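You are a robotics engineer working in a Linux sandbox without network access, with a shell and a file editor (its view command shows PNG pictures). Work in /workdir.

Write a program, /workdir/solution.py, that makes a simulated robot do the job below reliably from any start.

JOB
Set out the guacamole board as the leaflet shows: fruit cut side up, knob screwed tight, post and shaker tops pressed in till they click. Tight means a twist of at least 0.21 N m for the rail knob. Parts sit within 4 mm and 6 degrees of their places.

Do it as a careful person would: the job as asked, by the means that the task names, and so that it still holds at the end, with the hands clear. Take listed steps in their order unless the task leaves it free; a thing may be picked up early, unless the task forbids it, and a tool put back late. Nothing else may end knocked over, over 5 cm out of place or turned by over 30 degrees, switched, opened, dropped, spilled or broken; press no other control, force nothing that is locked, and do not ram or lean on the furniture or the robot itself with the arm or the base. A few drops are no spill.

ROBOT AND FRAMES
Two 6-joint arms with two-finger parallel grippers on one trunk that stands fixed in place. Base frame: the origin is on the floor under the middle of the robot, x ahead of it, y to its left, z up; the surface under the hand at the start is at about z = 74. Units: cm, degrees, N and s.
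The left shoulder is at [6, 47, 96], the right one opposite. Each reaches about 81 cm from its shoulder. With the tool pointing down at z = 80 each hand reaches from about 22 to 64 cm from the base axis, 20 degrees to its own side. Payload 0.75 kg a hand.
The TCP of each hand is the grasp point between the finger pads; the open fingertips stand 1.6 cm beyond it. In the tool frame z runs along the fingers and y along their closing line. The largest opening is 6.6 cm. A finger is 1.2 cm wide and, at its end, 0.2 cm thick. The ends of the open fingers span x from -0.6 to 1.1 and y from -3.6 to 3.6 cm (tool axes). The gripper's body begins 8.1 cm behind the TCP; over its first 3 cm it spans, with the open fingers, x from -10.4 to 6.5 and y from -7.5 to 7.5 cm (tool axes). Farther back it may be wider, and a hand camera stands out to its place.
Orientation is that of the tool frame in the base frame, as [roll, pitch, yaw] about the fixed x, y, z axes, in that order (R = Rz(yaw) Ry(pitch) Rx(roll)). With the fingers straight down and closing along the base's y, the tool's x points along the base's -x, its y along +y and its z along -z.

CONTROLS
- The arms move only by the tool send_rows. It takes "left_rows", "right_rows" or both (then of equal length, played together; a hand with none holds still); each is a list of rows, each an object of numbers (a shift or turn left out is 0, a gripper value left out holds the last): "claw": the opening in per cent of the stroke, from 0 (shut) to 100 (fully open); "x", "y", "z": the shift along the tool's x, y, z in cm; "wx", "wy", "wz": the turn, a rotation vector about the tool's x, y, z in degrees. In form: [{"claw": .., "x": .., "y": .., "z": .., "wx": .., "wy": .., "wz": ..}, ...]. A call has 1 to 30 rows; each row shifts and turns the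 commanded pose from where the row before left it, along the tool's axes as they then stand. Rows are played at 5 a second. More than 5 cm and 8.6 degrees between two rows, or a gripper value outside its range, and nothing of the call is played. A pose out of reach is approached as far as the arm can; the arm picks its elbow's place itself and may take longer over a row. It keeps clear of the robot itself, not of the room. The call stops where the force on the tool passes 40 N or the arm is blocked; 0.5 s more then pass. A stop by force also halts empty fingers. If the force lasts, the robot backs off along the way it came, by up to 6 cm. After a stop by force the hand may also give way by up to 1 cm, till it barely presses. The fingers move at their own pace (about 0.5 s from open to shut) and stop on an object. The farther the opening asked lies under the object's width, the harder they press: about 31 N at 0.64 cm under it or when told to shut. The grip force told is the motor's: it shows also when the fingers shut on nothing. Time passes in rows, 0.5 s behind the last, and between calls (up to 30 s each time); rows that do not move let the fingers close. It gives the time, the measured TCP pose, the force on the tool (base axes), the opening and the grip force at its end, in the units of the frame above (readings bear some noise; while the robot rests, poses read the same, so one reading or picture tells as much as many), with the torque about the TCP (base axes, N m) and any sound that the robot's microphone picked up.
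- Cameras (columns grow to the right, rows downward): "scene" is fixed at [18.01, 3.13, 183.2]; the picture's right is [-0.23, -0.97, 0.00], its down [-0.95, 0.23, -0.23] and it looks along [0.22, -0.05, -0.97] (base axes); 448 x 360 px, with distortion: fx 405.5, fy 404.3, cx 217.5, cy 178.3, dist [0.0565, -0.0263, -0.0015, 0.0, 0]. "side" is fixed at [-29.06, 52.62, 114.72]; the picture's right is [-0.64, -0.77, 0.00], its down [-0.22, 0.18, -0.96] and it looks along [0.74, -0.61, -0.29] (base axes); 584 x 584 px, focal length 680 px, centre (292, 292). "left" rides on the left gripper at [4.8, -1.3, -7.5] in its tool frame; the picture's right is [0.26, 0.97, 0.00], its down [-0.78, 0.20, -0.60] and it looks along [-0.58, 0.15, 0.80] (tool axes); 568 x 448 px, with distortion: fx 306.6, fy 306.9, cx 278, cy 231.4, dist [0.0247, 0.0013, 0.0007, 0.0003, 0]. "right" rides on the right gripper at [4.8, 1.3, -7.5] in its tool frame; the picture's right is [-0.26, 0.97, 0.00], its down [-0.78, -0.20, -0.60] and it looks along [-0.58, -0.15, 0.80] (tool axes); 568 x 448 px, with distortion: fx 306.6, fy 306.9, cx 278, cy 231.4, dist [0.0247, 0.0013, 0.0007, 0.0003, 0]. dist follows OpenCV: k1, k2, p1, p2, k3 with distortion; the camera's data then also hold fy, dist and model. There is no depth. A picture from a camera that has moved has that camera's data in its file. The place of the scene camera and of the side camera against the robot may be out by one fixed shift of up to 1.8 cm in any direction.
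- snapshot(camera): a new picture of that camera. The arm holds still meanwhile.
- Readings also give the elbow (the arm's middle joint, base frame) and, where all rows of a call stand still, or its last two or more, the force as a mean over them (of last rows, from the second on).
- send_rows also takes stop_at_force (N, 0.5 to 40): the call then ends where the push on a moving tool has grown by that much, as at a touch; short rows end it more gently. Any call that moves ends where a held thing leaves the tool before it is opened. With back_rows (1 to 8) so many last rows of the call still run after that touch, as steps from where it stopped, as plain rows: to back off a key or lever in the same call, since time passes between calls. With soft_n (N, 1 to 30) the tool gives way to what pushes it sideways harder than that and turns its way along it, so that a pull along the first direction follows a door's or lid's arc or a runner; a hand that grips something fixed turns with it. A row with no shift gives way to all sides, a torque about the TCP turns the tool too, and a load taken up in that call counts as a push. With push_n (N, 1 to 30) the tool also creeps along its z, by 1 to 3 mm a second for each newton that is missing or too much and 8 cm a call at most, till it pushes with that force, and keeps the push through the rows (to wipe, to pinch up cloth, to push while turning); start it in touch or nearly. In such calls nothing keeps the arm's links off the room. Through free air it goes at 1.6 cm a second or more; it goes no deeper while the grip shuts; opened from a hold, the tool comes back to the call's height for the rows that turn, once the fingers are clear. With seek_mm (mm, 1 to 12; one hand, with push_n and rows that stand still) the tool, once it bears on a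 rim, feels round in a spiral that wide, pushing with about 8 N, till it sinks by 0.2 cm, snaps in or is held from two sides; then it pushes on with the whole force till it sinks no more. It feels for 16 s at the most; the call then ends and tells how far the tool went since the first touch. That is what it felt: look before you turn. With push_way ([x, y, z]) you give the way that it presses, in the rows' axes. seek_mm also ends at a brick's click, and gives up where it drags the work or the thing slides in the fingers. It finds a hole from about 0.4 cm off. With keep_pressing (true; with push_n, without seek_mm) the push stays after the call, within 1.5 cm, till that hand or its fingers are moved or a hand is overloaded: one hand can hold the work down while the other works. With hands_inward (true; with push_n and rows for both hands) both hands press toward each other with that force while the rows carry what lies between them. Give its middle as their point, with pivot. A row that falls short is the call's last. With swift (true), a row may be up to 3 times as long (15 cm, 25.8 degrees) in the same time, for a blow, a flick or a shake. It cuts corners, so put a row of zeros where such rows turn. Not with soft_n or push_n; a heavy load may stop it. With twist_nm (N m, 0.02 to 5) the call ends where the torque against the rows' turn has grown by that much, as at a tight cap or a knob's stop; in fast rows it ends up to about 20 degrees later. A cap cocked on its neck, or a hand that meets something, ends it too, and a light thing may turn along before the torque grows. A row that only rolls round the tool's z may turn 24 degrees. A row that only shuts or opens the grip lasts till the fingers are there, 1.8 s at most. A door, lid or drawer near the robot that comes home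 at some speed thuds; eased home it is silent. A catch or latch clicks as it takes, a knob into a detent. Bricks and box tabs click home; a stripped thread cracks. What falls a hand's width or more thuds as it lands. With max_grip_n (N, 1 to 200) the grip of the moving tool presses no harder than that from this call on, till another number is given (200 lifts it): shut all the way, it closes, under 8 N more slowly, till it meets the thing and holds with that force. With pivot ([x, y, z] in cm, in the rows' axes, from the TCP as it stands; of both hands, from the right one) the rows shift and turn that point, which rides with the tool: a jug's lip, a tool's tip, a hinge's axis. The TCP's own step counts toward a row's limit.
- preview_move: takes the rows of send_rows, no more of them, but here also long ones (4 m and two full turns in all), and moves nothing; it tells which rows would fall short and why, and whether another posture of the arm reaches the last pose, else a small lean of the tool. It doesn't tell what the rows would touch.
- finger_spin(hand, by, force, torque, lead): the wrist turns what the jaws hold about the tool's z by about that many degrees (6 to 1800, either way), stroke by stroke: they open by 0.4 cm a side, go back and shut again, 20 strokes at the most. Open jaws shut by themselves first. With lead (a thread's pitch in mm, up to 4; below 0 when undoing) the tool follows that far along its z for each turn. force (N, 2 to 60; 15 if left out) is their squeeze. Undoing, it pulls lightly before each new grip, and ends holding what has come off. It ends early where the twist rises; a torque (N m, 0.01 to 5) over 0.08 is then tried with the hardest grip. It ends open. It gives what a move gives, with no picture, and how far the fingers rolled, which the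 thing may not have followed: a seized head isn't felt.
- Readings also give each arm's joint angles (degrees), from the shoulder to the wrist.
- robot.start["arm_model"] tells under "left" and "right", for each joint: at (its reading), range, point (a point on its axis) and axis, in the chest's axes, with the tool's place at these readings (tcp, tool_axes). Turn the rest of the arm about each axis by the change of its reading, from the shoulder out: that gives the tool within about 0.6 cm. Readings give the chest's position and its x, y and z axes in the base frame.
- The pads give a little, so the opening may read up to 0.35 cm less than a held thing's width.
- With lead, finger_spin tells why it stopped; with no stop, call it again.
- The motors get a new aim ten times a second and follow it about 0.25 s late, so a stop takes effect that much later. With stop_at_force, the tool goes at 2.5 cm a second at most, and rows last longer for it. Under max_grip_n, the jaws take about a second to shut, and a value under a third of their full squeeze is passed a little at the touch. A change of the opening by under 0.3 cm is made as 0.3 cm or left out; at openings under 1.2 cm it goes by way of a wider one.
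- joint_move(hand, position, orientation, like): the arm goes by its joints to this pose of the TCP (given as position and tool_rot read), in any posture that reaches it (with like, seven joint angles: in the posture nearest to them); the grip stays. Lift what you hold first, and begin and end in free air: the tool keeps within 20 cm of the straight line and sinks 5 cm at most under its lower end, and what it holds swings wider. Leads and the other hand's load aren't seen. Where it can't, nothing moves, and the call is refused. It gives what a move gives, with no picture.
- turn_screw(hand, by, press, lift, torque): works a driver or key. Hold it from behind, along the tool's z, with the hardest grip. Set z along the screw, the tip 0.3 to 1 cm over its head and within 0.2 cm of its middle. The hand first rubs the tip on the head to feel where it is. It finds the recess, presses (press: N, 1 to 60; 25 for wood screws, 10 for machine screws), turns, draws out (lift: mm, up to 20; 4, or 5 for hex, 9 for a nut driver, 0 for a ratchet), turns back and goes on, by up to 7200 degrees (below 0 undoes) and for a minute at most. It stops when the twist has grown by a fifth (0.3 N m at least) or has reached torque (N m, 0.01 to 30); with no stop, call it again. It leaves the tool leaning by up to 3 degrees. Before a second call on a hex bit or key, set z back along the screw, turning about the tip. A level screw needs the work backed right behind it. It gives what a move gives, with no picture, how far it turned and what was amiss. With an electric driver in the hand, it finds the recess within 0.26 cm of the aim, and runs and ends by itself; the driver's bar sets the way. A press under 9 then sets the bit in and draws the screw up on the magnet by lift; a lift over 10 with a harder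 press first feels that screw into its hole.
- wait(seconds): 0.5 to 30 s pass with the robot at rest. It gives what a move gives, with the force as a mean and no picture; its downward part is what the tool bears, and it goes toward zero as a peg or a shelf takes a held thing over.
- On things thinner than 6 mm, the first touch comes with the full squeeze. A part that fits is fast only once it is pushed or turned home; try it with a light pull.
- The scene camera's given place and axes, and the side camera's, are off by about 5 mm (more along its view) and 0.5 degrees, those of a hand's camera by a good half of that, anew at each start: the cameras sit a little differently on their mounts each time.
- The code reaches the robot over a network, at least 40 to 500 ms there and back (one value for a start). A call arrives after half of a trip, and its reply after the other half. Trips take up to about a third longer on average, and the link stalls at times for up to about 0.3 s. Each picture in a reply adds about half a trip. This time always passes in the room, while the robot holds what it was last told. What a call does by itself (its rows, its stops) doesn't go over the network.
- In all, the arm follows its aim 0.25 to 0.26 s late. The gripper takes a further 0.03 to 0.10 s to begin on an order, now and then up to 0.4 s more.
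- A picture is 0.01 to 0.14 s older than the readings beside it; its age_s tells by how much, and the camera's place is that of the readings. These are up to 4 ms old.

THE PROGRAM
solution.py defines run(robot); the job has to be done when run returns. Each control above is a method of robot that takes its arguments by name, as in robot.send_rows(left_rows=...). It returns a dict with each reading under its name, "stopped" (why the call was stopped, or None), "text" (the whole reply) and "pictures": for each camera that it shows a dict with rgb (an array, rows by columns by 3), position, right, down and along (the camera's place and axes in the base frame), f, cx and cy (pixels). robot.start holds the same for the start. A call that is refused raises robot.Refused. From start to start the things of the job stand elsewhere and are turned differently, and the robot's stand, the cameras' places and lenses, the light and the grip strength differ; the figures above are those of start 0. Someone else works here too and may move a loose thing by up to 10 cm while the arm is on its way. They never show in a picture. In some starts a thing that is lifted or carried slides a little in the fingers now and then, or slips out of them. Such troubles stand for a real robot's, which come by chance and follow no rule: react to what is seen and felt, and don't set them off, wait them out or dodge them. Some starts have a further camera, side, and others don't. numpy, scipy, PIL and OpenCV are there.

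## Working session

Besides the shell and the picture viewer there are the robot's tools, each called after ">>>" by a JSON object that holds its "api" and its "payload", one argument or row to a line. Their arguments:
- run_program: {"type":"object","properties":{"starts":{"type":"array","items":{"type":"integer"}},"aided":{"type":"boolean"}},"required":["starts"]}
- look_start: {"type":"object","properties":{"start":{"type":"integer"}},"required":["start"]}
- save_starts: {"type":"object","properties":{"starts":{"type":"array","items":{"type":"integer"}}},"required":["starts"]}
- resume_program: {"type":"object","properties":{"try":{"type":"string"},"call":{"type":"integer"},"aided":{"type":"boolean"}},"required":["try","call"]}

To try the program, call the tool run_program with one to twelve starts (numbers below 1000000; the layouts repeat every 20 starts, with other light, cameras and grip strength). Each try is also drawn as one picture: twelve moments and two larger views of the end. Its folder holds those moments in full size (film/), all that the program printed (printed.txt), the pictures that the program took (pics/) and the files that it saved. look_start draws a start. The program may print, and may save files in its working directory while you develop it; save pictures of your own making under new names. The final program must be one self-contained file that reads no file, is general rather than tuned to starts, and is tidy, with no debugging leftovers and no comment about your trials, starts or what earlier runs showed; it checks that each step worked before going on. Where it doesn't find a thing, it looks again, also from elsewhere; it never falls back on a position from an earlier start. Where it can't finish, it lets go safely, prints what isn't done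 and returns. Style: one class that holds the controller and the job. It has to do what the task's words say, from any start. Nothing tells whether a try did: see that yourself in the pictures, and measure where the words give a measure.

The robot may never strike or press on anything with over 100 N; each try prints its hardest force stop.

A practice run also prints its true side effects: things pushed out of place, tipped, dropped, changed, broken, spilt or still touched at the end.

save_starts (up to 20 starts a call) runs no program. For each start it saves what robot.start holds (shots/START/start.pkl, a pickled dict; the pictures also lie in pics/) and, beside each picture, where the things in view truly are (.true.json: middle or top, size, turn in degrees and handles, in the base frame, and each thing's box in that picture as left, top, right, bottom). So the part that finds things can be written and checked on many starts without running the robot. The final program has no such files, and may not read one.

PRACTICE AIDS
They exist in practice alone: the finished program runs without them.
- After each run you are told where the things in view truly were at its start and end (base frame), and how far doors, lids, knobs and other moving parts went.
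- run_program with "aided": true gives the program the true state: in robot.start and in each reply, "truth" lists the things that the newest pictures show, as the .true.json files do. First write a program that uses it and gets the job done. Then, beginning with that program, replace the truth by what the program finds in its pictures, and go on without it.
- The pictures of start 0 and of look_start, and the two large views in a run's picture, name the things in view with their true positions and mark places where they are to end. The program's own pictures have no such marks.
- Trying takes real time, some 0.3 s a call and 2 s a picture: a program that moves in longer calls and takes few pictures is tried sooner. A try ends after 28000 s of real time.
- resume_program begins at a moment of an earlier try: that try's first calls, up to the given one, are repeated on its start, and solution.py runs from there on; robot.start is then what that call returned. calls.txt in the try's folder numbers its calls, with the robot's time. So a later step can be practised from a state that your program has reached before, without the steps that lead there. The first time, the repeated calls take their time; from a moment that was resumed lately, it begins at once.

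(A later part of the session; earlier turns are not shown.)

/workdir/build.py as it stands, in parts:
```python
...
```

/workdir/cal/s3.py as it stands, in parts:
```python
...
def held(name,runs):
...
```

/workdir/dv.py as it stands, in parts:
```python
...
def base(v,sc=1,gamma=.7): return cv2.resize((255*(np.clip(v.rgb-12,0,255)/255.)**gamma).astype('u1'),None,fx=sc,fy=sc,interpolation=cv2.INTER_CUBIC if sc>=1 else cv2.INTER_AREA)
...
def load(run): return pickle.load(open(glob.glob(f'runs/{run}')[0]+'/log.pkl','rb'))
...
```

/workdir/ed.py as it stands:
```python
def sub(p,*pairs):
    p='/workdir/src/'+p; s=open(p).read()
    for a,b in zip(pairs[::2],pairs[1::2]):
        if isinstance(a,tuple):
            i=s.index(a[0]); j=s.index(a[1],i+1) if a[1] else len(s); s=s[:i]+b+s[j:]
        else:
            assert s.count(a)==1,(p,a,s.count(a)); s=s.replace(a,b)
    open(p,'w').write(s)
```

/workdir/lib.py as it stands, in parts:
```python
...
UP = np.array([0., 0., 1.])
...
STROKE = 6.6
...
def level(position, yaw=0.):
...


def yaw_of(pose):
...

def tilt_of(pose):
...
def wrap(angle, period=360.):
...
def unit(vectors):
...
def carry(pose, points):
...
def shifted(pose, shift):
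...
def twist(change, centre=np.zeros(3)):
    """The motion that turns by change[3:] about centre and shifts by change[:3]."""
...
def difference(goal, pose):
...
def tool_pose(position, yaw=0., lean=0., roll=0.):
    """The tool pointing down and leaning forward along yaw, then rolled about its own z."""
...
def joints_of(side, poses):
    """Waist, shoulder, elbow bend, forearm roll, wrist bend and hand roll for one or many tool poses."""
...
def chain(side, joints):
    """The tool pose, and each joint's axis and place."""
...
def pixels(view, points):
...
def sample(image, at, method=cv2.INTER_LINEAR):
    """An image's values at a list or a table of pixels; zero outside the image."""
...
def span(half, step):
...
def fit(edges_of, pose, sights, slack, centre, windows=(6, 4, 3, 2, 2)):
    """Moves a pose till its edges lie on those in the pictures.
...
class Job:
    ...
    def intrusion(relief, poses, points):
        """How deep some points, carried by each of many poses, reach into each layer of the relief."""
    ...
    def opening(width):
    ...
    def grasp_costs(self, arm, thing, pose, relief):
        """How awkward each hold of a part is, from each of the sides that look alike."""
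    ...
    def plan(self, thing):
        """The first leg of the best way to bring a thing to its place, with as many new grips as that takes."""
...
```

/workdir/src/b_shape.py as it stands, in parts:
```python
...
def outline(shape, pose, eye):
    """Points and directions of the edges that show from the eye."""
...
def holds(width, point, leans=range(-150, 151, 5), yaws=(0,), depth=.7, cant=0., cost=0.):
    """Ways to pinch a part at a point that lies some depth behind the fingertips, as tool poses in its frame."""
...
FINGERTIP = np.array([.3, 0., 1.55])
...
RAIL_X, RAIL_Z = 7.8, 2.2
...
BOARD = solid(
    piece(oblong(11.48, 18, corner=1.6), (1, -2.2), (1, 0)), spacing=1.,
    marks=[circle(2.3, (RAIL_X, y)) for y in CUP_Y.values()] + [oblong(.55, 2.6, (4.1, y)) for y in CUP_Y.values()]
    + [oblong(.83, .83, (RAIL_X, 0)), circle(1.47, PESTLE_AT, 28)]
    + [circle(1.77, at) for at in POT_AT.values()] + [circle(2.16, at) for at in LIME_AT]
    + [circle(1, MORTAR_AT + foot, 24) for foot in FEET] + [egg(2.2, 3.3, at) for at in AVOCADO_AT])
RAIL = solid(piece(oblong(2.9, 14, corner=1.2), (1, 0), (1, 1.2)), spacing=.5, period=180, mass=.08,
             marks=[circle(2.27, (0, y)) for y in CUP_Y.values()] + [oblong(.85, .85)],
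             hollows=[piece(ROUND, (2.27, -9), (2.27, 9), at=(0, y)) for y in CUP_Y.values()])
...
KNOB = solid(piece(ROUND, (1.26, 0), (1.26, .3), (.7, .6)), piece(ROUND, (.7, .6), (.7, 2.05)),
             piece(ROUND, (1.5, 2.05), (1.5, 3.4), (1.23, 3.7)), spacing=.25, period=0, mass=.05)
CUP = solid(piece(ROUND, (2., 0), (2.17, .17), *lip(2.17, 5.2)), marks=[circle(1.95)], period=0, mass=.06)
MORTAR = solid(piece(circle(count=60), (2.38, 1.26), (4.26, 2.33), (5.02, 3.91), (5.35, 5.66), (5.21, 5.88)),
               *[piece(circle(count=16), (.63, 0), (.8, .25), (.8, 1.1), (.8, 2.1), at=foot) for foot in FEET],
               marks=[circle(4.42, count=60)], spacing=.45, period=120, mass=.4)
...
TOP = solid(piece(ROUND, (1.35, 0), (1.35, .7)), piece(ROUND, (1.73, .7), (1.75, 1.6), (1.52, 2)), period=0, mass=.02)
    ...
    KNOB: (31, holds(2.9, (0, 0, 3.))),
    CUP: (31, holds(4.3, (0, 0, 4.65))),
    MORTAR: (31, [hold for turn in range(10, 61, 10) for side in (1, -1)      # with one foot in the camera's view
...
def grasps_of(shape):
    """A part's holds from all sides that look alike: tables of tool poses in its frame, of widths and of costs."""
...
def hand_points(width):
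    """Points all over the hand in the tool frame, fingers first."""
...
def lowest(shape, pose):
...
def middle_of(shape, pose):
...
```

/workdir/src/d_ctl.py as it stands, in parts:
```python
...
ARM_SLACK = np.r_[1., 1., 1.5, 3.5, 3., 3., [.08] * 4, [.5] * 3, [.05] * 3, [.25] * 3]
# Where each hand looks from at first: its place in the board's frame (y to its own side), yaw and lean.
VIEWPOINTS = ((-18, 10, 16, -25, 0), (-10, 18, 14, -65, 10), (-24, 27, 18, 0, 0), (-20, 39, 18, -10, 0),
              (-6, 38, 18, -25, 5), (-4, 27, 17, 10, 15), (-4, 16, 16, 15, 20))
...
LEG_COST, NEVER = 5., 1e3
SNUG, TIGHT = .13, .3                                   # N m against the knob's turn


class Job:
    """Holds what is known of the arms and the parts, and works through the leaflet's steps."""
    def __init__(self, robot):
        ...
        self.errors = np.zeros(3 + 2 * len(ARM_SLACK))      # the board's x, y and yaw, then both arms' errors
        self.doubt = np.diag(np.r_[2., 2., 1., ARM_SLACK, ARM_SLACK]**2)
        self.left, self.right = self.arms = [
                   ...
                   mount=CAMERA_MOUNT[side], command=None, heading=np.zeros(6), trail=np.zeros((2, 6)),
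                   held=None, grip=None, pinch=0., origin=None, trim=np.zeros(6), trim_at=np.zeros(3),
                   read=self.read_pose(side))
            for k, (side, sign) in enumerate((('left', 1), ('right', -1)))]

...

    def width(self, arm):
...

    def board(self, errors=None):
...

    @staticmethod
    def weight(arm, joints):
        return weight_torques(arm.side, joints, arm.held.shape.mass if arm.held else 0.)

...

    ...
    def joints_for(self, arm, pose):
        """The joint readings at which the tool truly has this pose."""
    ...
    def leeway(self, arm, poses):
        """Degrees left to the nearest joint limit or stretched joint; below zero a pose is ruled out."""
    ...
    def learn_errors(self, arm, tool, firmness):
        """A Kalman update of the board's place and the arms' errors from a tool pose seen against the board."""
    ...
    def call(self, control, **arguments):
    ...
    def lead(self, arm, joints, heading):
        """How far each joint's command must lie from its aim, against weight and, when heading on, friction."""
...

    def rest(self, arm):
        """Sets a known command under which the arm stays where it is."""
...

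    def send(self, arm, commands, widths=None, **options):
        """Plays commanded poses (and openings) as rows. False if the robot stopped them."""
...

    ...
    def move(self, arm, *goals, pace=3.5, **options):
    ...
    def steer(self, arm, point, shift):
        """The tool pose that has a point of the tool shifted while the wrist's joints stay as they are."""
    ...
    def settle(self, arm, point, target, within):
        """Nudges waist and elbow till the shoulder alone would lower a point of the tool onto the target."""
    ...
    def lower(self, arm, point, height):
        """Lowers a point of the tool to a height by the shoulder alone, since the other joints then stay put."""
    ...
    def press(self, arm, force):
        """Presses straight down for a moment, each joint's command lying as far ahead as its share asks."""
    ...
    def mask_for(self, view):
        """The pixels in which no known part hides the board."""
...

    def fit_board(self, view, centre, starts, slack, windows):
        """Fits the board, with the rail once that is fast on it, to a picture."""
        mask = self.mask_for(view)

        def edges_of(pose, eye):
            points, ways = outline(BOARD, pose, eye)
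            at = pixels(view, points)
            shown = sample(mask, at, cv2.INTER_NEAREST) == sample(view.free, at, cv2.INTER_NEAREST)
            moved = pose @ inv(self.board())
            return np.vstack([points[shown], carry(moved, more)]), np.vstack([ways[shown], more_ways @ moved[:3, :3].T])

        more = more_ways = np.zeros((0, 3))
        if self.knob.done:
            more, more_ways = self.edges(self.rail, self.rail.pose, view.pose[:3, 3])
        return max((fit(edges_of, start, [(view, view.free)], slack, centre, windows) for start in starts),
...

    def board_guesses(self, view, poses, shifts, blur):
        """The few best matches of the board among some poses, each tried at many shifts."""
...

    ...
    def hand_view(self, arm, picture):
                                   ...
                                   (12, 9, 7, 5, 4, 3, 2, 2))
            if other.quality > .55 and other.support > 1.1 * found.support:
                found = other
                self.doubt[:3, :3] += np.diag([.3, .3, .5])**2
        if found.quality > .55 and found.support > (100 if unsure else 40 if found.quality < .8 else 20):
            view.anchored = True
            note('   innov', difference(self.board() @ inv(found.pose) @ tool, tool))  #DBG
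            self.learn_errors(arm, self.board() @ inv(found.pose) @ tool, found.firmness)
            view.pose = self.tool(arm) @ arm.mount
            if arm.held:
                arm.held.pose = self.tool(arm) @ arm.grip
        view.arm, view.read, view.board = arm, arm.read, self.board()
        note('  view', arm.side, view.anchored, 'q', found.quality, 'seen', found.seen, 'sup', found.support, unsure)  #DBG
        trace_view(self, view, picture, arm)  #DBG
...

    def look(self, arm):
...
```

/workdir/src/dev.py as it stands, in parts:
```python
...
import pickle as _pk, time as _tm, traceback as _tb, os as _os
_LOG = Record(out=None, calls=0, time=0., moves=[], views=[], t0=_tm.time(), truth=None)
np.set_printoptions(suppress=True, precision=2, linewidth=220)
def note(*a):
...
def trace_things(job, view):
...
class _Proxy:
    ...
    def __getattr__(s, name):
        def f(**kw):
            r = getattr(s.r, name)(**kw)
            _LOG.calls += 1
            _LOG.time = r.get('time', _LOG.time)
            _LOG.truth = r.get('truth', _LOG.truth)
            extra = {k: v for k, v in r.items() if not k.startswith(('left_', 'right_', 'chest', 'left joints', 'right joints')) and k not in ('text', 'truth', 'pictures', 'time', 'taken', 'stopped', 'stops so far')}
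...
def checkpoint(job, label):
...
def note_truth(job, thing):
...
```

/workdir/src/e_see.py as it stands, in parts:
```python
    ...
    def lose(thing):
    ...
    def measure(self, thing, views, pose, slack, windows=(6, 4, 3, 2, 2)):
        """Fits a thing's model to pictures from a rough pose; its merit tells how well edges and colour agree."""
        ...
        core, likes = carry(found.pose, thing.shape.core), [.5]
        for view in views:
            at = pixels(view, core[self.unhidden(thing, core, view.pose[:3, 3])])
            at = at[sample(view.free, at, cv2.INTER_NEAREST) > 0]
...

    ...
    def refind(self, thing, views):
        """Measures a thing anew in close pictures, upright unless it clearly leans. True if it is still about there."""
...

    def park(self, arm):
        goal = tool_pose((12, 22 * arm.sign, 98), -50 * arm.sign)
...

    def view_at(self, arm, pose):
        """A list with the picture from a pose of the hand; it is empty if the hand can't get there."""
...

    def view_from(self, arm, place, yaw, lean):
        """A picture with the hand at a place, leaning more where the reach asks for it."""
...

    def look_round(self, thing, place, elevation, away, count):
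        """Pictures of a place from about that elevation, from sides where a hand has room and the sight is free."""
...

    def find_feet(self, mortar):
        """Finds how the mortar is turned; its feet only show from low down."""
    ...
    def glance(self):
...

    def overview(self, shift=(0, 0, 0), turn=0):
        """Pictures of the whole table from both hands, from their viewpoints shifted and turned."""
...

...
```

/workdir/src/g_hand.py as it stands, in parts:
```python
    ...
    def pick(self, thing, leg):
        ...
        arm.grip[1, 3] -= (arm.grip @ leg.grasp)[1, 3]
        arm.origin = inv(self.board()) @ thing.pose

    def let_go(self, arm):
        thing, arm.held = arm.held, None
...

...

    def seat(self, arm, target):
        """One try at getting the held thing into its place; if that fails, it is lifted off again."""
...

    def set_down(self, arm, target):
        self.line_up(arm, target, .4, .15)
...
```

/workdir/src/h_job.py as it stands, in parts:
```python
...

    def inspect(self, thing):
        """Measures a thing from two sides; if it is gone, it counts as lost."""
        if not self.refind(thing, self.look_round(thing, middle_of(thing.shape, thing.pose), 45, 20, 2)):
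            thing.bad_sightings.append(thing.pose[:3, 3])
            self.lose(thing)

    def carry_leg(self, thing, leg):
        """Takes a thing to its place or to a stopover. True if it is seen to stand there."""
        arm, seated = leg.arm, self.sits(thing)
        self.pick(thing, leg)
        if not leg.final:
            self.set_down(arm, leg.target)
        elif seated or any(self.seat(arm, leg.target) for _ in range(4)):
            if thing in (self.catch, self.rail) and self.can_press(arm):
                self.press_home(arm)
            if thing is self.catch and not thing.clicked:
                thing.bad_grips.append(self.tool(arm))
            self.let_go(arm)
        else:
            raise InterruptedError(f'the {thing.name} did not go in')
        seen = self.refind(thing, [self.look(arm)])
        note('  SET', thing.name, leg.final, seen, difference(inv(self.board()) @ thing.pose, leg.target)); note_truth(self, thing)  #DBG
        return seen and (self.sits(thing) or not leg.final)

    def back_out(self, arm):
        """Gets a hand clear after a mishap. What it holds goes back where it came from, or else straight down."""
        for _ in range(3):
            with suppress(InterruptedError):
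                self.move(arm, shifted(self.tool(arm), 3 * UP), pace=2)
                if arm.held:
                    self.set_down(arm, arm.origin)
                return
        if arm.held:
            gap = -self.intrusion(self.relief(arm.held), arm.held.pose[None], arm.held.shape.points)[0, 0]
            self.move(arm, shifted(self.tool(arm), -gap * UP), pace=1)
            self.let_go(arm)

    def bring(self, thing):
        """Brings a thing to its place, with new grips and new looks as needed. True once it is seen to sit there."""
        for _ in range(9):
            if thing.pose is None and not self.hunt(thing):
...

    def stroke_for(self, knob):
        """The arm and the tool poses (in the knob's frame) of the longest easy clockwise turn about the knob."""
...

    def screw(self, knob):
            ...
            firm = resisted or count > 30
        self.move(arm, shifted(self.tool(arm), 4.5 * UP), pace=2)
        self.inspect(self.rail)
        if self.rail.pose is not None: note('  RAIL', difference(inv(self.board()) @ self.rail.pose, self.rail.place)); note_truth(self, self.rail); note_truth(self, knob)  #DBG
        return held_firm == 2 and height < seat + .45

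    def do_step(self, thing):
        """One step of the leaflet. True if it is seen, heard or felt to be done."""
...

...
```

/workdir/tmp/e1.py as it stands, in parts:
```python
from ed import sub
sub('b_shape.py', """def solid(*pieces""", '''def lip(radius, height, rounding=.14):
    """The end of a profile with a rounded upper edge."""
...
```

```bash
cd /workdir && cat cal/e1.py | head -30; cat > cal/e5.py <<'E'
import sys; sys.path.insert(0,'/workdir/cal')
from e1 import *
import re
for d in sorted(glob.glob('runs/'+sys.argv[1]),key=lambda d:int(d.split('start')[1])):
    T=open(d+'/out.txt').read(); seen={}
    for l in T.splitlines():
        m=re.match(r'\[(\d+) .*  (entered|down|seen) \[(.*)\]',l)
        if m:
            v=np.array(m[3].split(),float)
            if m[2]=='entered': ent=v
            elif m[2]=='down': dn=v
            else: seen[int(m[1])]=(ent,dn,v)
    out=[]
    for e in load(d[5:])['views']:
        X={t['name']:t for t in e['truth'] or []}
        if e['call'] in seen and e['held'] and 'cup' in e['held'] and 'cup rail' in X and e['held'] in X and e['call']<700:
            en,dn,v=seen[e['call']]
            out.append(f"{e['call']}{e['held'][:2]}:{en[2]:.1f}/{dn[2]:.1f}/T{X[e['held']]['foot_top_z'][0]-76.35:.1f}/r{X['cup rail']['tilt']}")
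    print(d[5:],' '.join(out[:24]))
E
(ulimit -v 3000000; ./py cal/e5.py '019*')
```

```text
# believed - true middle of held things over the board: along the view, across, up
from dv import *
def true_board(e):
    b=[t for t in e['truth'] or [] if t['name']=='guacamole board']
    return level((*b[0]['centre'][:2],76.35),np.clip(yaw_of(e['board']),b[0]['yaw']+89.5,b[0]['yaw']+90.5)) if b else None
def held_of(e):
    T=[t for t in e['things'] if t['name']==e['held'] and t['pose'] is not None]
    return min(T,key=lambda t:norm(t['pose'][:3,3]-carry(e['pose']@inv(e['mount']),FINGERTIP)))
SH={n:s for n,s,_ in THINGS}
def err(e,P,cam=None,board=None):
    B=true_board(e); board=e['board'] if board is None else board; m=carry(B@inv(board),middle_of(SH[e['held']],P))
    C=[t for t in e['truth'] if e['held'] in t['name'] and (e['held']!='rail' or t['name']=='cup rail')]
    if not C: return None
    t=min(C,key=lambda t:norm(t['centre']-m)); a=unit((m-e['pose'][:3,3])*(1,1,0))
    return np.r_[np.c_[a,np.cross(UP,a),UP].T@(m-t['centre']),tilt_of(P)-t['tilt']]
def usable(e):
    if not e['held'] or not e['anchored'] or true_board(e) is None: return False
    t=held_of(e); p=inv(e['board']@t['place'])@t['pose']
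    return norm(p[:2,3])<1.5 and p[2,3]>t['entries'][-1] and not ('cup' in e['held'] and any(x['name']=='cup rail' and x['tilt']>0 for x in e['truth']))
if __name__=='__main__':
    R={}
    for d in sorted(glob.glob('runs/'+sys.argv[1])):
        n={}
        for e in load(d[5:])['views']:
            if usable(e) and n.get(e['held'],0)<2 and (x:=err(e,held_of(e)['pose'])) is not None:
                n[e['held']]=n.get(e['held'],0)+1; R.setdefault(e['held'],[]).append(x)
    for k,v in R.items(): v=np.array(v); print(f'{k:13}',len(v),'mean',v.mean(0),'sd',v.std(0),'max',abs(v).max(0))
019_start0 276on:2.7/0.1/T-0.0/r0 302to:3.4/3.4/T2.8/r2 312to:3.5/3.5/T3.4/r1 324to:3.6/3.6/T3.4/r0 336to:3.6/3.6/T3.4/r0 372to:2.4/-0.6/T-0.0/r0 391ci:2.5/0.1/T-0.0/r0 415ch:2.9/1.1/T0.8/r7 426ch:3.0/2.3/T2.2/r8 438ch:2.9/2.2/T2.2/r9 446ch:2.7/2.4/T2.2/r10 476ch:2.7/2.1/T1.4/r10 486ch:2.6/1.8/T1.4/r10 500ch:2.4/1.9/T1.2/r10 513ch:2.3/1.6/T1.2/r10 549ch:2.3/0.7/T0.5/r11 559ch:2.2/0.7/T0.6/r11 569ch:2.3/0.7/T0.5/r11 580ch:2.2/0.5/T0.5/r11 602ch:2.4/0.7/T0.6/r11 612ch:2.5/0.8/T0.6/r11 619ch:2.6/0.7/T0.5/r11 626ch:2.3/0.5/T0.4/r11 664ch:2.4/0.7/T0.1/r11
019_start1 251on:2.5/0.2/T-0.0/r0 258on:2.6/0.1/T-0.0/r3 277to:2.5/0.1/T-0.0/r0 287to:2.5/0.1/T-0.0/r0 306ci:2.5/0.1/T-0.0/r3 330ch:2.8/-0.1/T-0.0/r4 342ch:2.6/-0.0/T-0.0/r2
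019_start2 342on:2.7/2.5/T1.9/r9 353on:2.7/-0.0/T-0.0/r2 379to:2.5/0.0/T-0.0/r0 387to:3.2/3.2/T3.2/r4 394to:2.6/0.1/T-0.0/r0 401to:3.5/3.5/T3.4/r2 433to:2.9/3.0/T2.6/r7 442to:2.8/0.9/T1.0/r2 451to:3.1/3.2/T3.0/r6 461to:4.1/4.1/T4.1/r0 523to:3.5/3.5/T2.7/r2 533to:3.8/3.8/T4.2/r0 545to:3.1/3.2/T3.1/r6 556to:2.7/0.3/T0.4/r3 591ci:3.5/3.5/T3.4/r3 601ci:3.5/3.5/T3.2/r3 614ci:2.6/0.1/T-0.0/r3 632ch:2.5/0.1/T-0.0/r2
019_start4 265on:2.1/0.2/T-0.0/r2 293to:2.4/0.2/T-0.0/r1 315ci:3.7/3.7/T3.5/r1 322ci:3.5/3.5/T3.5/r1 327ci:3.5/3.5/T3.5/r1 331ci:3.5/3.5/T3.4/r2 377ci:3.0/0.1/T-0.0/r3 405ch:3.0/0.1/T-0.0/r0
019_start5 284on:2.6/0.2/T-0.0/r2 310on:2.7/0.2/T-0.0/r0 334on:2.9/1.3/T0.8/r7 347on:2.8/2.6/T2.5/r7 360on:2.7/2.3/T1.9/r8 379on:2.8/2.4/T2.4/r7 408on:2.7/0.3/T-0.0/r4 427on:3.0/2.4/T1.8/r8 445on:2.7/2.0/T1.8/r8 454on:2.8/2.1/T2.2/r7 511on:2.6/1.5/T1.6/r7 524on:2.6/2.0/T2.1/r8 538on:2.3/0.6/T0.4/r5 548on:2.6/0.4/T0.2/r5 648to:3.5/3.5/T3.4/r6 655to:3.4/3.4/T2.7/r6 660to:3.3/3.3/T2.7/r6 665to:3.4/3.4/T2.7/r6 697to:3.1/3.0/T2.6/r8
019_start7 294on:3.6/3.6/T3.4/r0 299on:3.2/3.2/T3.1/r2 308on:3.0/2.5/T2.4/r7 316on:2.8/2.5/T2.4/r8 346on:2.9/2.6/T2.4/r7 365on:2.8/2.5/T2.5/r7 380on:2.8/2.5/T2.4/r7 394on:2.9/2.6/T2.4/r7 428on:2.8/2.4/T2.2/r7 443on:2.8/2.5/T2.2/r7 457on:2.6/-0.0/T-0.0/r0 488to:2.1/0.1/T-0.0/r2 523ci:2.8/0.3/T-0.0/r1 541ch:2.7/1.1/T1.0/r6 555ch:2.8/0.0/T-0.0/r3
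019_start9 282on:2.8/1.6/T1.4/r9 295on:2.2/0.2/T-0.0/r1 316on:2.7/2.3/T1.8/r9 329on:2.4/0.0/T-0.0/r0 356on:3.3/3.3/T2.9/r0 370on:2.8/0.1/T-0.0/r0 377on:2.8/-0.1/T-0.0/r1 390on:2.5/0.0/T-0.0/r0 419on:2.4/0.1/T-0.0/r3 429on:2.5/0.1/T-0.0/r4 455on:2.5/0.1/T-0.0/r1 477to:2.3/0.0/T-0.0/r1 499ci:3.4/3.4/T3.4/r1 503ci:3.5/3.5/T3.4/r1 513ci:3.5/3.5/T3.4/r2 518ci:3.5/3.5/T3.4/r2 546ci:3.5/3.5/T3.4/r2 551ci:3.7/3.7/T3.4/r2 561ci:3.7/3.7/T3.2/r3 567ci:3.6/3.6/T3.4/r3 595ci:3.4/3.4/T3.4/r2 601ci:3.4/3.4/T3.4/r2 607ci:2.4/0.1/T-0.0/r2 617ci:2.4/-0.0/T-0.0/r2
019_start11 265on:3.0/0.3/T-0.0/r2 285to:3.2/3.2/T3.5/r2 292to:3.2/3.2/T3.5/r2 303to:3.2/3.2/T3.4/r3 312to:4.9/4.9/T5.8/r0 342to:2.7/2.6/T2.7/r7 352to:2.1/-0.0/T-0.0/r4 375ci:3.5/3.5/T3.5/r2 381ci:3.4/3.4/T3.5/r2 385ci:3.4/3.4/T3.4/r3 395ci:2.6/0.1/T-0.0/r3 426ci:2.4/0.1/T-0.0/r0 431ci:3.4/3.4/T3.4/r2 441ci:3.4/3.4/T3.4/r2 449ci:3.4/3.4/T3.4/r2 503ci:3.4/3.4/T2.7/r3 513ci:3.4/3.4/T2.6/r4 526ci:3.5/3.5/T2.6/r4 532ci:3.4/3.4/T2.6/r4 585ci:3.8/3.8/T3.2/r3 589ci:3.8/3.8/T3.2/r3 594ci:3.8/3.8/T3.2/r4 601ci:3.8/3.8/T3.2/r4 633ci:2.8/2.6/T3.4/r0
019_start12 292on:2.8/-0.0/T-0.0/r0 311to:2.6/0.0/T-0.0/r0 343ci:3.5/3.5/T3.4/r2 350ci:2.5/0.1/T-0.0/r2 362ci:2.6/0.1/T-0.0/r3 390ch:2.8/0.1/T-0.0/r0 400ch:2.9/0.0/T-0.0/r3
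019_start14 286on:2.8/2.2/T2.1/r8 300on:2.7/2.1/T2.1/r8 314on:1.8/0.3/T-0.2/r7 332on:2.9/2.2/T2.0/r8 366on:2.7/2.2/T2.2/r8 375on:2.6/2.1/T2.2/r7 383on:2.4/2.1/T2.4/r1 396on:3.7/3.7/T4.0/r0 447on:2.5/1.9/T1.8/r7 457on:2.9/0.1/T-0.0/r1 467on:2.3/0.1/T-0.0/r0 502to:2.4/0.5/T0.4/r5 517to:3.3/3.3/T3.0/r4 535to:2.3/0.6/T0.4/r6 554to:3.0/0.2/T-0.0/r2 598ci:3.5/3.5/T3.4/r2 610ci:2.5/0.2/T-0.0/r1 635ch:3.0/0.2/T-0.0/r3
```

```bash
cd /workdir && cp -r src src_019 && cat > tmp/e.py <<'E'
import sys; sys.path.insert(0,'/workdir')
from ed import sub
sub('b_shape.py',
"    CUP: (31, holds(4.3, (0, 0, 4.65))),",
"    CUP: (31, holds(4.3, (0, 0, 4.65), range(-40, 41, 5)) + holds(4.3, (0, 0, 4.65), cost=1)),")

sub('d_ctl.py',
"# Where each hand looks from at first",
"FIRST_DOUBT = np.diag(np.r_[2., 2., 1., ARM_SLACK, ARM_SLACK]**2)\n# Where each hand looks from at first",
"SNUG, TIGHT = .13, .3                                   # N m against the knob's turn\n",
"SNUG, TIGHT = .13, .3                                   # N m against the knob's turn\nPATIENCE = 3000                                         # seconds after which nothing new is begun\n",
"self.doubt = np.diag(np.r_[2., 2., 1., ARM_SLACK, ARM_SLACK]**2)","self.doubt = FIRST_DOUBT.copy()",
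("    def rest(self, arm):","    def send("),
'''    def go_by_joints(self, arm, joints, posture):
        """Sets a known command for these joint readings, in the posture nearest to that of some reply."""
        arm.heading = np.zeros(6)
        command = chain(arm.side, joints + self.lead(arm, joints, arm.heading))[0]
        self.call('joint_move', hand=arm.side, position=command[:3, 3].tolist(),
                  orientation=Rotation.from_matrix(command[:3, :3]).as_euler('xyz', degrees=True).tolist(),
                  like=list(posture[arm.side + '_joint angles']))
        arm.command = command

    def rest(self, arm):
        """Lets the arm stay where it is without pushing."""
        self.go_by_joints(arm, joints_of(arm.side, arm.read), self.reading)

''',
("    def fit_board(","    def board_guesses("),
'''    def fit_board(self, view, centre, starts, slack, windows):
        """Fits the board to a picture, by those of its lines that are neither hidden nor seen edge-on."""
        def edges_of(pose, eye):
            points, ways = outline(BOARD, pose, eye)
            at = pixels(view, points)
            shown = sample(mask, at, cv2.INTER_NEAREST) == sample(view.free, at, cv2.INTER_NEAREST)
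            shown &= unit(eye - points)[:, 2] > .2
            return points[shown], ways[shown]

        mask = self.mask_for(view)
        return max((fit(edges_of, start, [(view, view.free)], slack, centre, windows) for start in starts),
                   key=lambda found: found.support)

''',
("            if other.quality > .55 and other.support","            view.pose = self.tool(arm) @ arm.mount"),
'''            if other.quality > .55 and other.support > 1.1 * found.support:
                found = other
        shown = self.board() @ inv(found.pose) @ tool
        news = difference(shown, tool)
        credible = unsure or (abs(news[2]) < 1 and norm(news[3:5]) < 2.5) or found.support > 300
        if credible and found.quality > .55 and found.support > (100 if unsure else 40 if found.quality < .75 else 15):
            view.anchored = True
            note('   innov', news)  #DBG
            if norm(news[:2]) > .45:                        # the board may have slid
                self.doubt[:3, :3] += np.diag([.3, .3, .5])**2
            self.learn_errors(arm, shown, found.firmness)
''')

sub('e_see.py',
("    def park(","    def view_at("),
'''    def hole_shift(self, cup, view):
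        """How far a cup's hole lies off its mark (along the board's axes), since the rail has some play."""
        home = shifted(self.board() @ self.rail.place, (0 if self.post.clicked else .15) * UP)
        found = max((self.measure(self.rail, [view], home @ level((0, 0, 0), yaw), [.1, .1, .1, .5, .5, 2])
                     for yaw in span(4, 2)), key=lambda entry: entry.quality)
        if found.quality > .5:
            self.rail.pose = found.pose
        off = inv(home) @ self.rail.pose
        note('   hole', found.quality, found.support, off[:3, 3], wrap(yaw_of(off), 180), view.anchored); note_truth(self, self.rail); trace_things(self, view)  #DBG
        return np.array([off[0, 3] - np.radians(wrap(yaw_of(off), RAIL.period)) * cup.place[1, 3], off[1, 3], 0])

    def park(self, arm):
        """Takes a hand out of the way; by its joints if that fails or has left the wrist turned over."""
        goal = tool_pose((12, 22 * arm.sign, 98), -50 * arm.sign)
        if norm(difference(goal, self.tool(arm))[:3]) > 5:
            try:
                self.travel(arm, goal, STROKE)
            except InterruptedError:
                self.move(arm, shifted(self.tool(arm), max(96 - self.tool(arm)[2, 3], 1) * UP))
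                self.go_by_joints(arm, self.joints_for(arm, goal), self.robot.start)
            if self.reading[arm.side + '_joint angles'][5] < 0:
                note('FLIPPED')  #DBG
                self.go_by_joints(arm, self.joints_for(arm, goal), self.robot.start)

''',
("    def overview(","        for view in views:\n            if view.anchored"),
'''    def tour(self, arm, viewpoints, shift=(0, 0, 0), turn=0):
        """One hand's pictures from some of its viewpoints, shifted and turned."""
        self.park(self.arms[arm is self.left])
        views = []
        for *place, yaw, lean in viewpoints:
            place = carry(self.board(), np.add(place, shift) * (1, arm.sign, 1))
            poses = [tool_pose(place, (yaw + turn) * arm.sign, lean + extra) for extra in range(0, 40, 5)]
            for pose in [pose for pose in poses if self.leeway(arm, pose) > 5][:1]:
                views += self.view_at(arm, pose)
        return views

    def overview(self, shift=(0, 0, 0), turn=0):
        """Pictures of the whole table from both hands."""
        views = self.tour(self.right, VIEWPOINTS, shift, turn) + self.tour(self.left, VIEWPOINTS, shift, turn)
''',
("    def view_from(","    def look_round("),"")

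sub('g_hand.py',
"        arm.origin = inv(self.board()) @ thing.pose\n",
"        arm.origin, arm.picked_at = thing.pose, self.tool(arm)\n",
("    def let_go(","    @staticmethod\n    def can_press"),
'''    def rise(self, arm, height, pace=2):
        self.move(arm, shifted(self.tool(arm), height * UP), pace=pace)

    def let_go(self, arm):
        arm.held = None
        self.jaws(arm, self.opening(arm.pinch) - .3)
        self.rise(arm, 4.5)

    def check_room(self, arm, pose):
        """Gives up if the hand, as it now holds its thing, has no room to bring that into a pose."""
        tool = pose @ inv(arm.grip)
        depth = self.intrusion(self.relief(arm.held), tool[None], hand_points(self.width(arm)))[0, 0]
        if depth > 1.2 or self.leeway(arm, tool) < -12:
            note('   no room', depth, self.leeway(arm, tool))  #DBG
            raise InterruptedError(f'the {arm.held.name} has turned too far in the fingers')

    def line_up(self, arm, target, entry, within=.08, in_rail=False):
        """Brings the held thing over a target (in the board's frame), looking till it is there."""
        thing = arm.held
        above = shifted(self.board() @ target, (max(entry, .6) + 1.3) * UP) @ inv(arm.grip)
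        if norm(difference(above, self.tool(arm))[:2]) > 2:
            self.check_room(arm, self.board() @ target)
            self.travel(arm, above)
        for _ in range(4):
            view = self.look(arm)
            goal = self.board() @ shifted(target, self.hole_shift(thing, view) if in_rail else 0)
            miss = difference(shifted(goal, (entry + 1) * UP), thing.pose)
            miss[5] *= thing.shape.period > 0
            note('  line up', miss)  #DBG
            size = max(abs(miss[:3] / (.5, .5, .7)).max(), norm(miss[3:]) / 2)
            if size > 3:
                self.check_room(arm, goal)
            if size > 1 and not self.move(arm, twist(miss, thing.pose[:3, 3]) @ self.tool(arm), pace=1):
                raise InterruptedError('the arm was stopped over the place')
            if size < 1.45:
                break
        self.settle(arm, arm.grip[:3, 3], goal[:3, 3] + .9 * entry * UP, within)

''',
("    def seat(self","    def set_down("),
'''    def seat(self, arm, target, aside):
        """One try, aimed a little aside, at getting the held thing into its place; if it fails, that is lifted off."""
        thing = arm.held
        ahead = [entry for entry in thing.entries[:-1] if not self.sits(thing, .5, entry - .3, 15)]
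        for entry in ahead + thing.entries[-1:]:
            self.line_up(arm, shifted(target, aside), entry)
            foot, floor = arm.grip[:3, 3], (self.board() @ target)[2, 3]
            self.lower(arm, foot, floor + max(entry - .7, -.25))
            note('  entered', difference(inv(self.board()) @ thing.pose, target))  #DBG
            stuck = thing.pose[2, 3] > floor + max(entry - .35, .25)
            if stuck:
                break
        if stuck and self.can_press(arm):
            if entry == thing.entries[-1]:
                self.feel_in(arm)
        elif thing.pose[2, 3] < floor + max(entry - .25, .6):
            self.lower(arm, foot, floor - .25)
        note('  down', difference(inv(self.board()) @ thing.pose, target))  #DBG
        self.look(arm)
        note('  seen', difference(inv(self.board()) @ thing.pose, target)); note_truth(self, thing)  #DBG
        if thing.clicked or self.sits(thing, .5, np.clip(.6 * entry, .35, .55), 11 if thing is self.rail else 8):
            return True
        self.rise(arm, floor + entry + 1 - thing.pose[2, 3], 1)
        return False

    def seat_cup(self, arm, target, aside):
        """The same for a cup, which goes down in stages since the rail tips under it, and draws the rail straight."""
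        cup, rim = arm.held, arm.held.entries[0]
        for height, lag in ((rim - .7, .4), (rim - 1.9, .65), (.25, rim)):
            if self.sits(cup, 1.3, height + .4, 15):
                continue
            goal = (self.board() @ target)[:3, 3] + height * UP
            if height > rim - 1:
                self.line_up(arm, shifted(target, aside), rim, in_rail=True)
                self.lower(arm, arm.grip[:3, 3], goal[2])
            else:
                self.move(arm, shifted(self.tool(arm), goal - cup.pose[:3, 3]), pace=1)
            note('  stage', height, difference(inv(self.board()) @ cup.pose, target))  #DBG
            if cup.pose[2, 3] > goal[2] + lag:
                self.look(arm); note_truth(self, cup); note_truth(self, self.rail)  #DBG
                self.rise(arm, goal[2] - height + rim + 1.2 - cup.pose[2, 3], 1)
                return False
        for limit in (.15, .22, .3):
            off = self.hole_shift(cup, self.look(arm))[0]
            note('  square', off, difference(inv(self.board()) @ cup.pose, target)); note_truth(self, cup)  #DBG
            if abs(off) < limit:
                break
            self.move(arm, self.steer(arm, arm.grip[:3, 3], -np.clip(off, -.4, .4) * self.board()[:3, 0]))
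        self.lower(arm, arm.grip[:3, 3], (self.board() @ target)[2, 3] - .2)
        return True

''')
sub('d_ctl.py',"origin=None, trim=np.zeros(6), trim_at=np.zeros(3),\n                   read=","origin=None, picked_at=None,\n                   trim=np.zeros(6), trim_at=np.zeros(3), read=")

sub('h_job.py',
("    def inspect(","    def stroke_for("),
'''    def inspect(self, thing):
        """Measures a thing from two sides; if it is gone, it counts as lost."""
        if thing.pose is not None:
            if not self.refind(thing, self.look_round(thing, middle_of(thing.shape, thing.pose), 45, 20, 2)):
                thing.bad_sightings.append(thing.pose[:3, 3])
                self.lose(thing)

    def carry_leg(self, thing, leg):
        """Takes a thing to its place or to a stopover. True if it is seen to stand there."""
        arm, seated, seat = leg.arm, self.sits(thing), self.seat_cup if thing.shape is CUP else self.seat
        ahead = unit(-(leg.target @ leg.grasp)[:3, 0] * (1, 1, 0))      # the way in which the camera tells least
        self.pick(thing, leg)
        thing.clicked = False
        if not leg.final:
            self.set_down(arm, leg.target)
        elif seated or any(seat(arm, leg.target, aside * ahead) for aside in (0, 0, .22, -.22)):
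            if thing in (self.catch, self.rail) and self.can_press(arm):
                self.press_home(arm)
            if thing is self.catch and not thing.clicked:
                thing.bad_grips.append(self.tool(arm))
            self.let_go(arm)
        else:
            raise InterruptedError(f'the {thing.name} did not go in')
        seen = self.refind(thing, [self.look(arm)])
        note('  SET', thing.name, leg.final, seen, difference(inv(self.board()) @ thing.pose, leg.target)); note_truth(self, thing)  #DBG
        return seen and (self.sits(thing) or not leg.final)

    def back_out(self, arm):
        """Gets a hand clear after a mishap. What it holds goes back, as upright as there is room for, or else down."""
        for share in (0, 0, .5, 1):
            with suppress(InterruptedError):
                self.rise(arm, 3)
                if arm.held:
                    shape, slip = arm.held.shape, difference(arm.picked_at @ arm.grip, arm.origin)
                    pose = twist(share * slip * (0, 0, 0, 1, 1, 1), middle_of(shape, arm.origin)) @ arm.origin
                    pose = shifted(pose, (lowest(shape, arm.origin) - lowest(shape, pose)) * UP)
                    self.set_down(arm, inv(self.board()) @ pose)
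                return
        if arm.held:
            self.rise(arm, self.intrusion(self.relief(arm.held), arm.held.pose[None], arm.held.shape.points)[0, 0], 1)
            self.let_go(arm)

    def bring(self, thing):
        """Brings a thing to its place, with new grips and new looks as needed. True once it is seen to sit there."""
        for tries_left in range(8, -1, -1):
            if thing.pose is None and not self.hunt(thing):
                return False
            if self.sits(thing) and (thing.clicked or thing is not self.catch):
                return True
            if not tries_left or self.reading['time'] > PATIENCE:
                return False
            if thing.shape is MORTAR:
                self.find_feet(thing)
            if thing.pose is None:
                continue
            note_truth(self, thing); note('   believed', (inv(self.board()) @ thing.pose)[:3, 3], yaw_of(inv(self.board()) @ thing.pose), tilt_of(thing.pose))  #DBG
            leg = self.plan(thing)
            if leg is None:
                return False
            note('LEG', thing.name, leg.arm.side, leg.final, 'lean', np.degrees(np.arcsin(-leg.grasp[2, 0])), np.array(leg.costs))  #DBG
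            planned = thing.pose @ leg.grasp
            try:
                if self.carry_leg(thing, leg):
                    continue
            except InterruptedError as trouble:
                print(f'Trying again: {trouble}.')
                note('TROUBLE', trouble)  #DBG
                carried = leg.arm.held
                thing.bad_grips.append(self.board() @ leg.target @ leg.grasp if carried else planned)
                self.back_out(leg.arm)
                if carried:
                    self.doubt += .005 * FIRST_DOUBT
                    self.tour(leg.arm, VIEWPOINTS[:2])
            self.inspect(thing)
        return False

''',
"        self.move(arm, shifted(self.tool(arm), 4.5 * UP), pace=2)\n        self.inspect(self.rail)\n        if self.rail.pose is not None: note('  RAIL', difference(inv(self.board()) @ self.rail.pose, self.rail.place)); note_truth(self, self.rail); note_truth(self, knob)  #DBG\n",
"        self.rise(arm, 4.5)\n",
("    def do_step(",None),
'''    def press_post(self):
        """Presses the post home again by the knob's top. True if it clicks, or if the rail is seen to lie low."""
        relief, pose = self.relief(self.knob, self.post), self.board() @ level((RAIL_X, 0, RAIL_Z + RAIL.height))
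        costs = {arm: self.grasp_costs(arm, self.knob, pose, relief) for arm in self.arms}
        arm = min(costs, key=lambda arm: costs[arm].min())
        tool = pose @ grasps_of(KNOB)[0].reshape(-1, 4, 4)[costs[arm].argmin()]
        tip = FINGERTIP + (np.clip(-4 * tool[2, 0], -.5, .5), 0, 0)
        self.park(self.arms[arm is self.left])
        self.travel(arm, shifted(tool, carry(pose, (KNOB.height + 1.5) * UP) - carry(tool, tip)), 0)
        self.look(arm)
        top = carry(self.board(), (RAIL_X, 0, RAIL_Z + RAIL.height + KNOB.height))
        self.settle(arm, tip, top, .2)
        self.lower(arm, tip, top[2] - .2)
        note('  on knob', carry(self.tool(arm), tip) - top, tool[2, 0])  #DBG
        self.press(arm, 26)
        if not self.post.clicked:
            self.press(arm, 32)
        note('  on knob', carry(self.tool(arm), tip) - top); self.look(arm); note_truth(self, self.rail)  #DBG
        self.rise(arm, 4.5)
        if not self.post.clicked:
            self.refind(self.rail, self.look_round(self.rail, pose[:3, 3], 40, 22, 2))
            self.post.clicked = self.sits(self.rail, above=.25)
            note('  RAIL', difference(inv(self.board()) @ self.rail.pose, self.rail.place)); note_truth(self, self.rail)  #DBG
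        return self.post.clicked

    def do_step(self, thing):
        """One step of the leaflet. True if it is seen, heard or felt to be done."""
        self.catch = thing if thing.shape is TOP else self.post
        if thing is self.post and self.knob.done:
            return self.press_post()
        self.glance()
        if thing is not self.knob:
            return self.bring(thing)
        for _ in range(2):
            if not self.bring(thing):
                break
            checkpoint(self, 'screw')  #DBG
            if self.screw(thing):
                return True
            self.inspect(thing)
        return False

    def attempt(self, thing):
        checkpoint(self, thing.name)  #DBG
        try:
            thing.done = self.do_step(thing)
        except InterruptedError as trouble:
            print(f'The {thing.name} has to wait: {trouble}.')
            note('WAIT', trouble)  #DBG
            thing.done = False
            for arm in self.arms:
                self.back_out(arm)
        note('DONE', thing.name, thing.done)  #DBG

    def work(self):
        """Goes through the steps that are left; each waits for the one that it builds on.

        A cup that rubs on the rail may lever the post out of its catch, so that is pressed again after the cups.
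        """
        left = [thing for thing in self.steps if not thing.done]
        last_cup = [thing for thing in left if thing.shape is CUP][-1:]
        for thing in left:
            if (thing.base is None or thing.base.done) and self.reading['time'] < PATIENCE:
                self.attempt(thing)
                if self.knob.done and (thing in last_cup or not self.post.clicked):
                    self.attempt(self.post)

    def review(self):
        """Looks the board over from both sides; a part that no longer sits in its place counts as not done."""
        views = []
        for y in (11, 4, -4, -11):
            views += self.look_round(None, carry(self.board(), (0, y, 3)), 55, 27, 2)
        views = [view for view in views if view.anchored]
        for thing in self.steps[::-1]:
            if thing.done and not any(other.done and other.base is thing for other in self.steps):
                limits = .36 if thing.shape is CUP else .45, .6, 8
                if not (self.refind(thing, views) and self.sits(thing, *limits)):
                    note('REVIEW?', thing.name, difference(inv(self.board()) @ thing.pose, thing.place))  #DBG
                    self.inspect(thing)
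                    thing.done = self.sits(thing, *limits)
                if thing.pose is not None: note('REVIEW', thing.name, thing.done, difference(inv(self.board()) @ thing.pose, thing.place)); note_truth(self, thing)  #DBG

    def run(self):
        try:
            if self.scene_pose is not None: self.survey = lambda: 0  #DBG
            self.survey()
            for _ in range(3):
                self.work()
                checkpoint(self, 'review')  #DBG
                self.review()
                if all(thing.done for thing in self.steps) or self.reading['time'] > PATIENCE:
                    break
        except InterruptedError as trouble:
            print(f'Giving up: {trouble}.')
        for arm in self.arms:
            with suppress(InterruptedError):
                if arm.held:
                    self.back_out(arm)
                self.park(arm)
        left = [thing.name for thing in self.steps if not thing.done]
        print('Not done: ' + ', '.join(left) + '.' if left else 'The board is set out.')


def run(robot):
    Job(robot).run()
''')
sub('dev.py',"            _LOG.calls += 1\n","            _LOG.calls += 1\n            if _tm.time() - _LOG.t0 > _LOG.cap or _LOG.calls > _LOG.most: raise TimeoutError('dev cap')\n",
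"t0=_tm.time(), truth=None)","t0=_tm.time(), truth=None, cap=3300, most=900)")
E
python tmp/e.py && ./build.py lib; grep -c . runs/019_start1/out.txt; grep -h 'CHECKPOINT review\|real' runs/019_start{1,4,12}/out.txt | head -12; grep -n "view_from" src/*.py cal/*.py
```

```text
1361
[606 986s] CHECKPOINT review
[675 1088s] CHECKPOINT review
[728 1173s] CHECKPOINT review
[747 1210s] real 2467.53 cpu 119.49 MB 268
[655 1024s] CHECKPOINT review
[707 1102s] CHECKPOINT review
[812 1250s] CHECKPOINT review
[831 1288s] real 2624.13 cpu 124.75 MB 295
[680 1058s] CHECKPOINT review
[749 1151s] CHECKPOINT review
[859 1298s] CHECKPOINT review
[878 1334s] real 2934.10 cpu 125.04 MB 269
```

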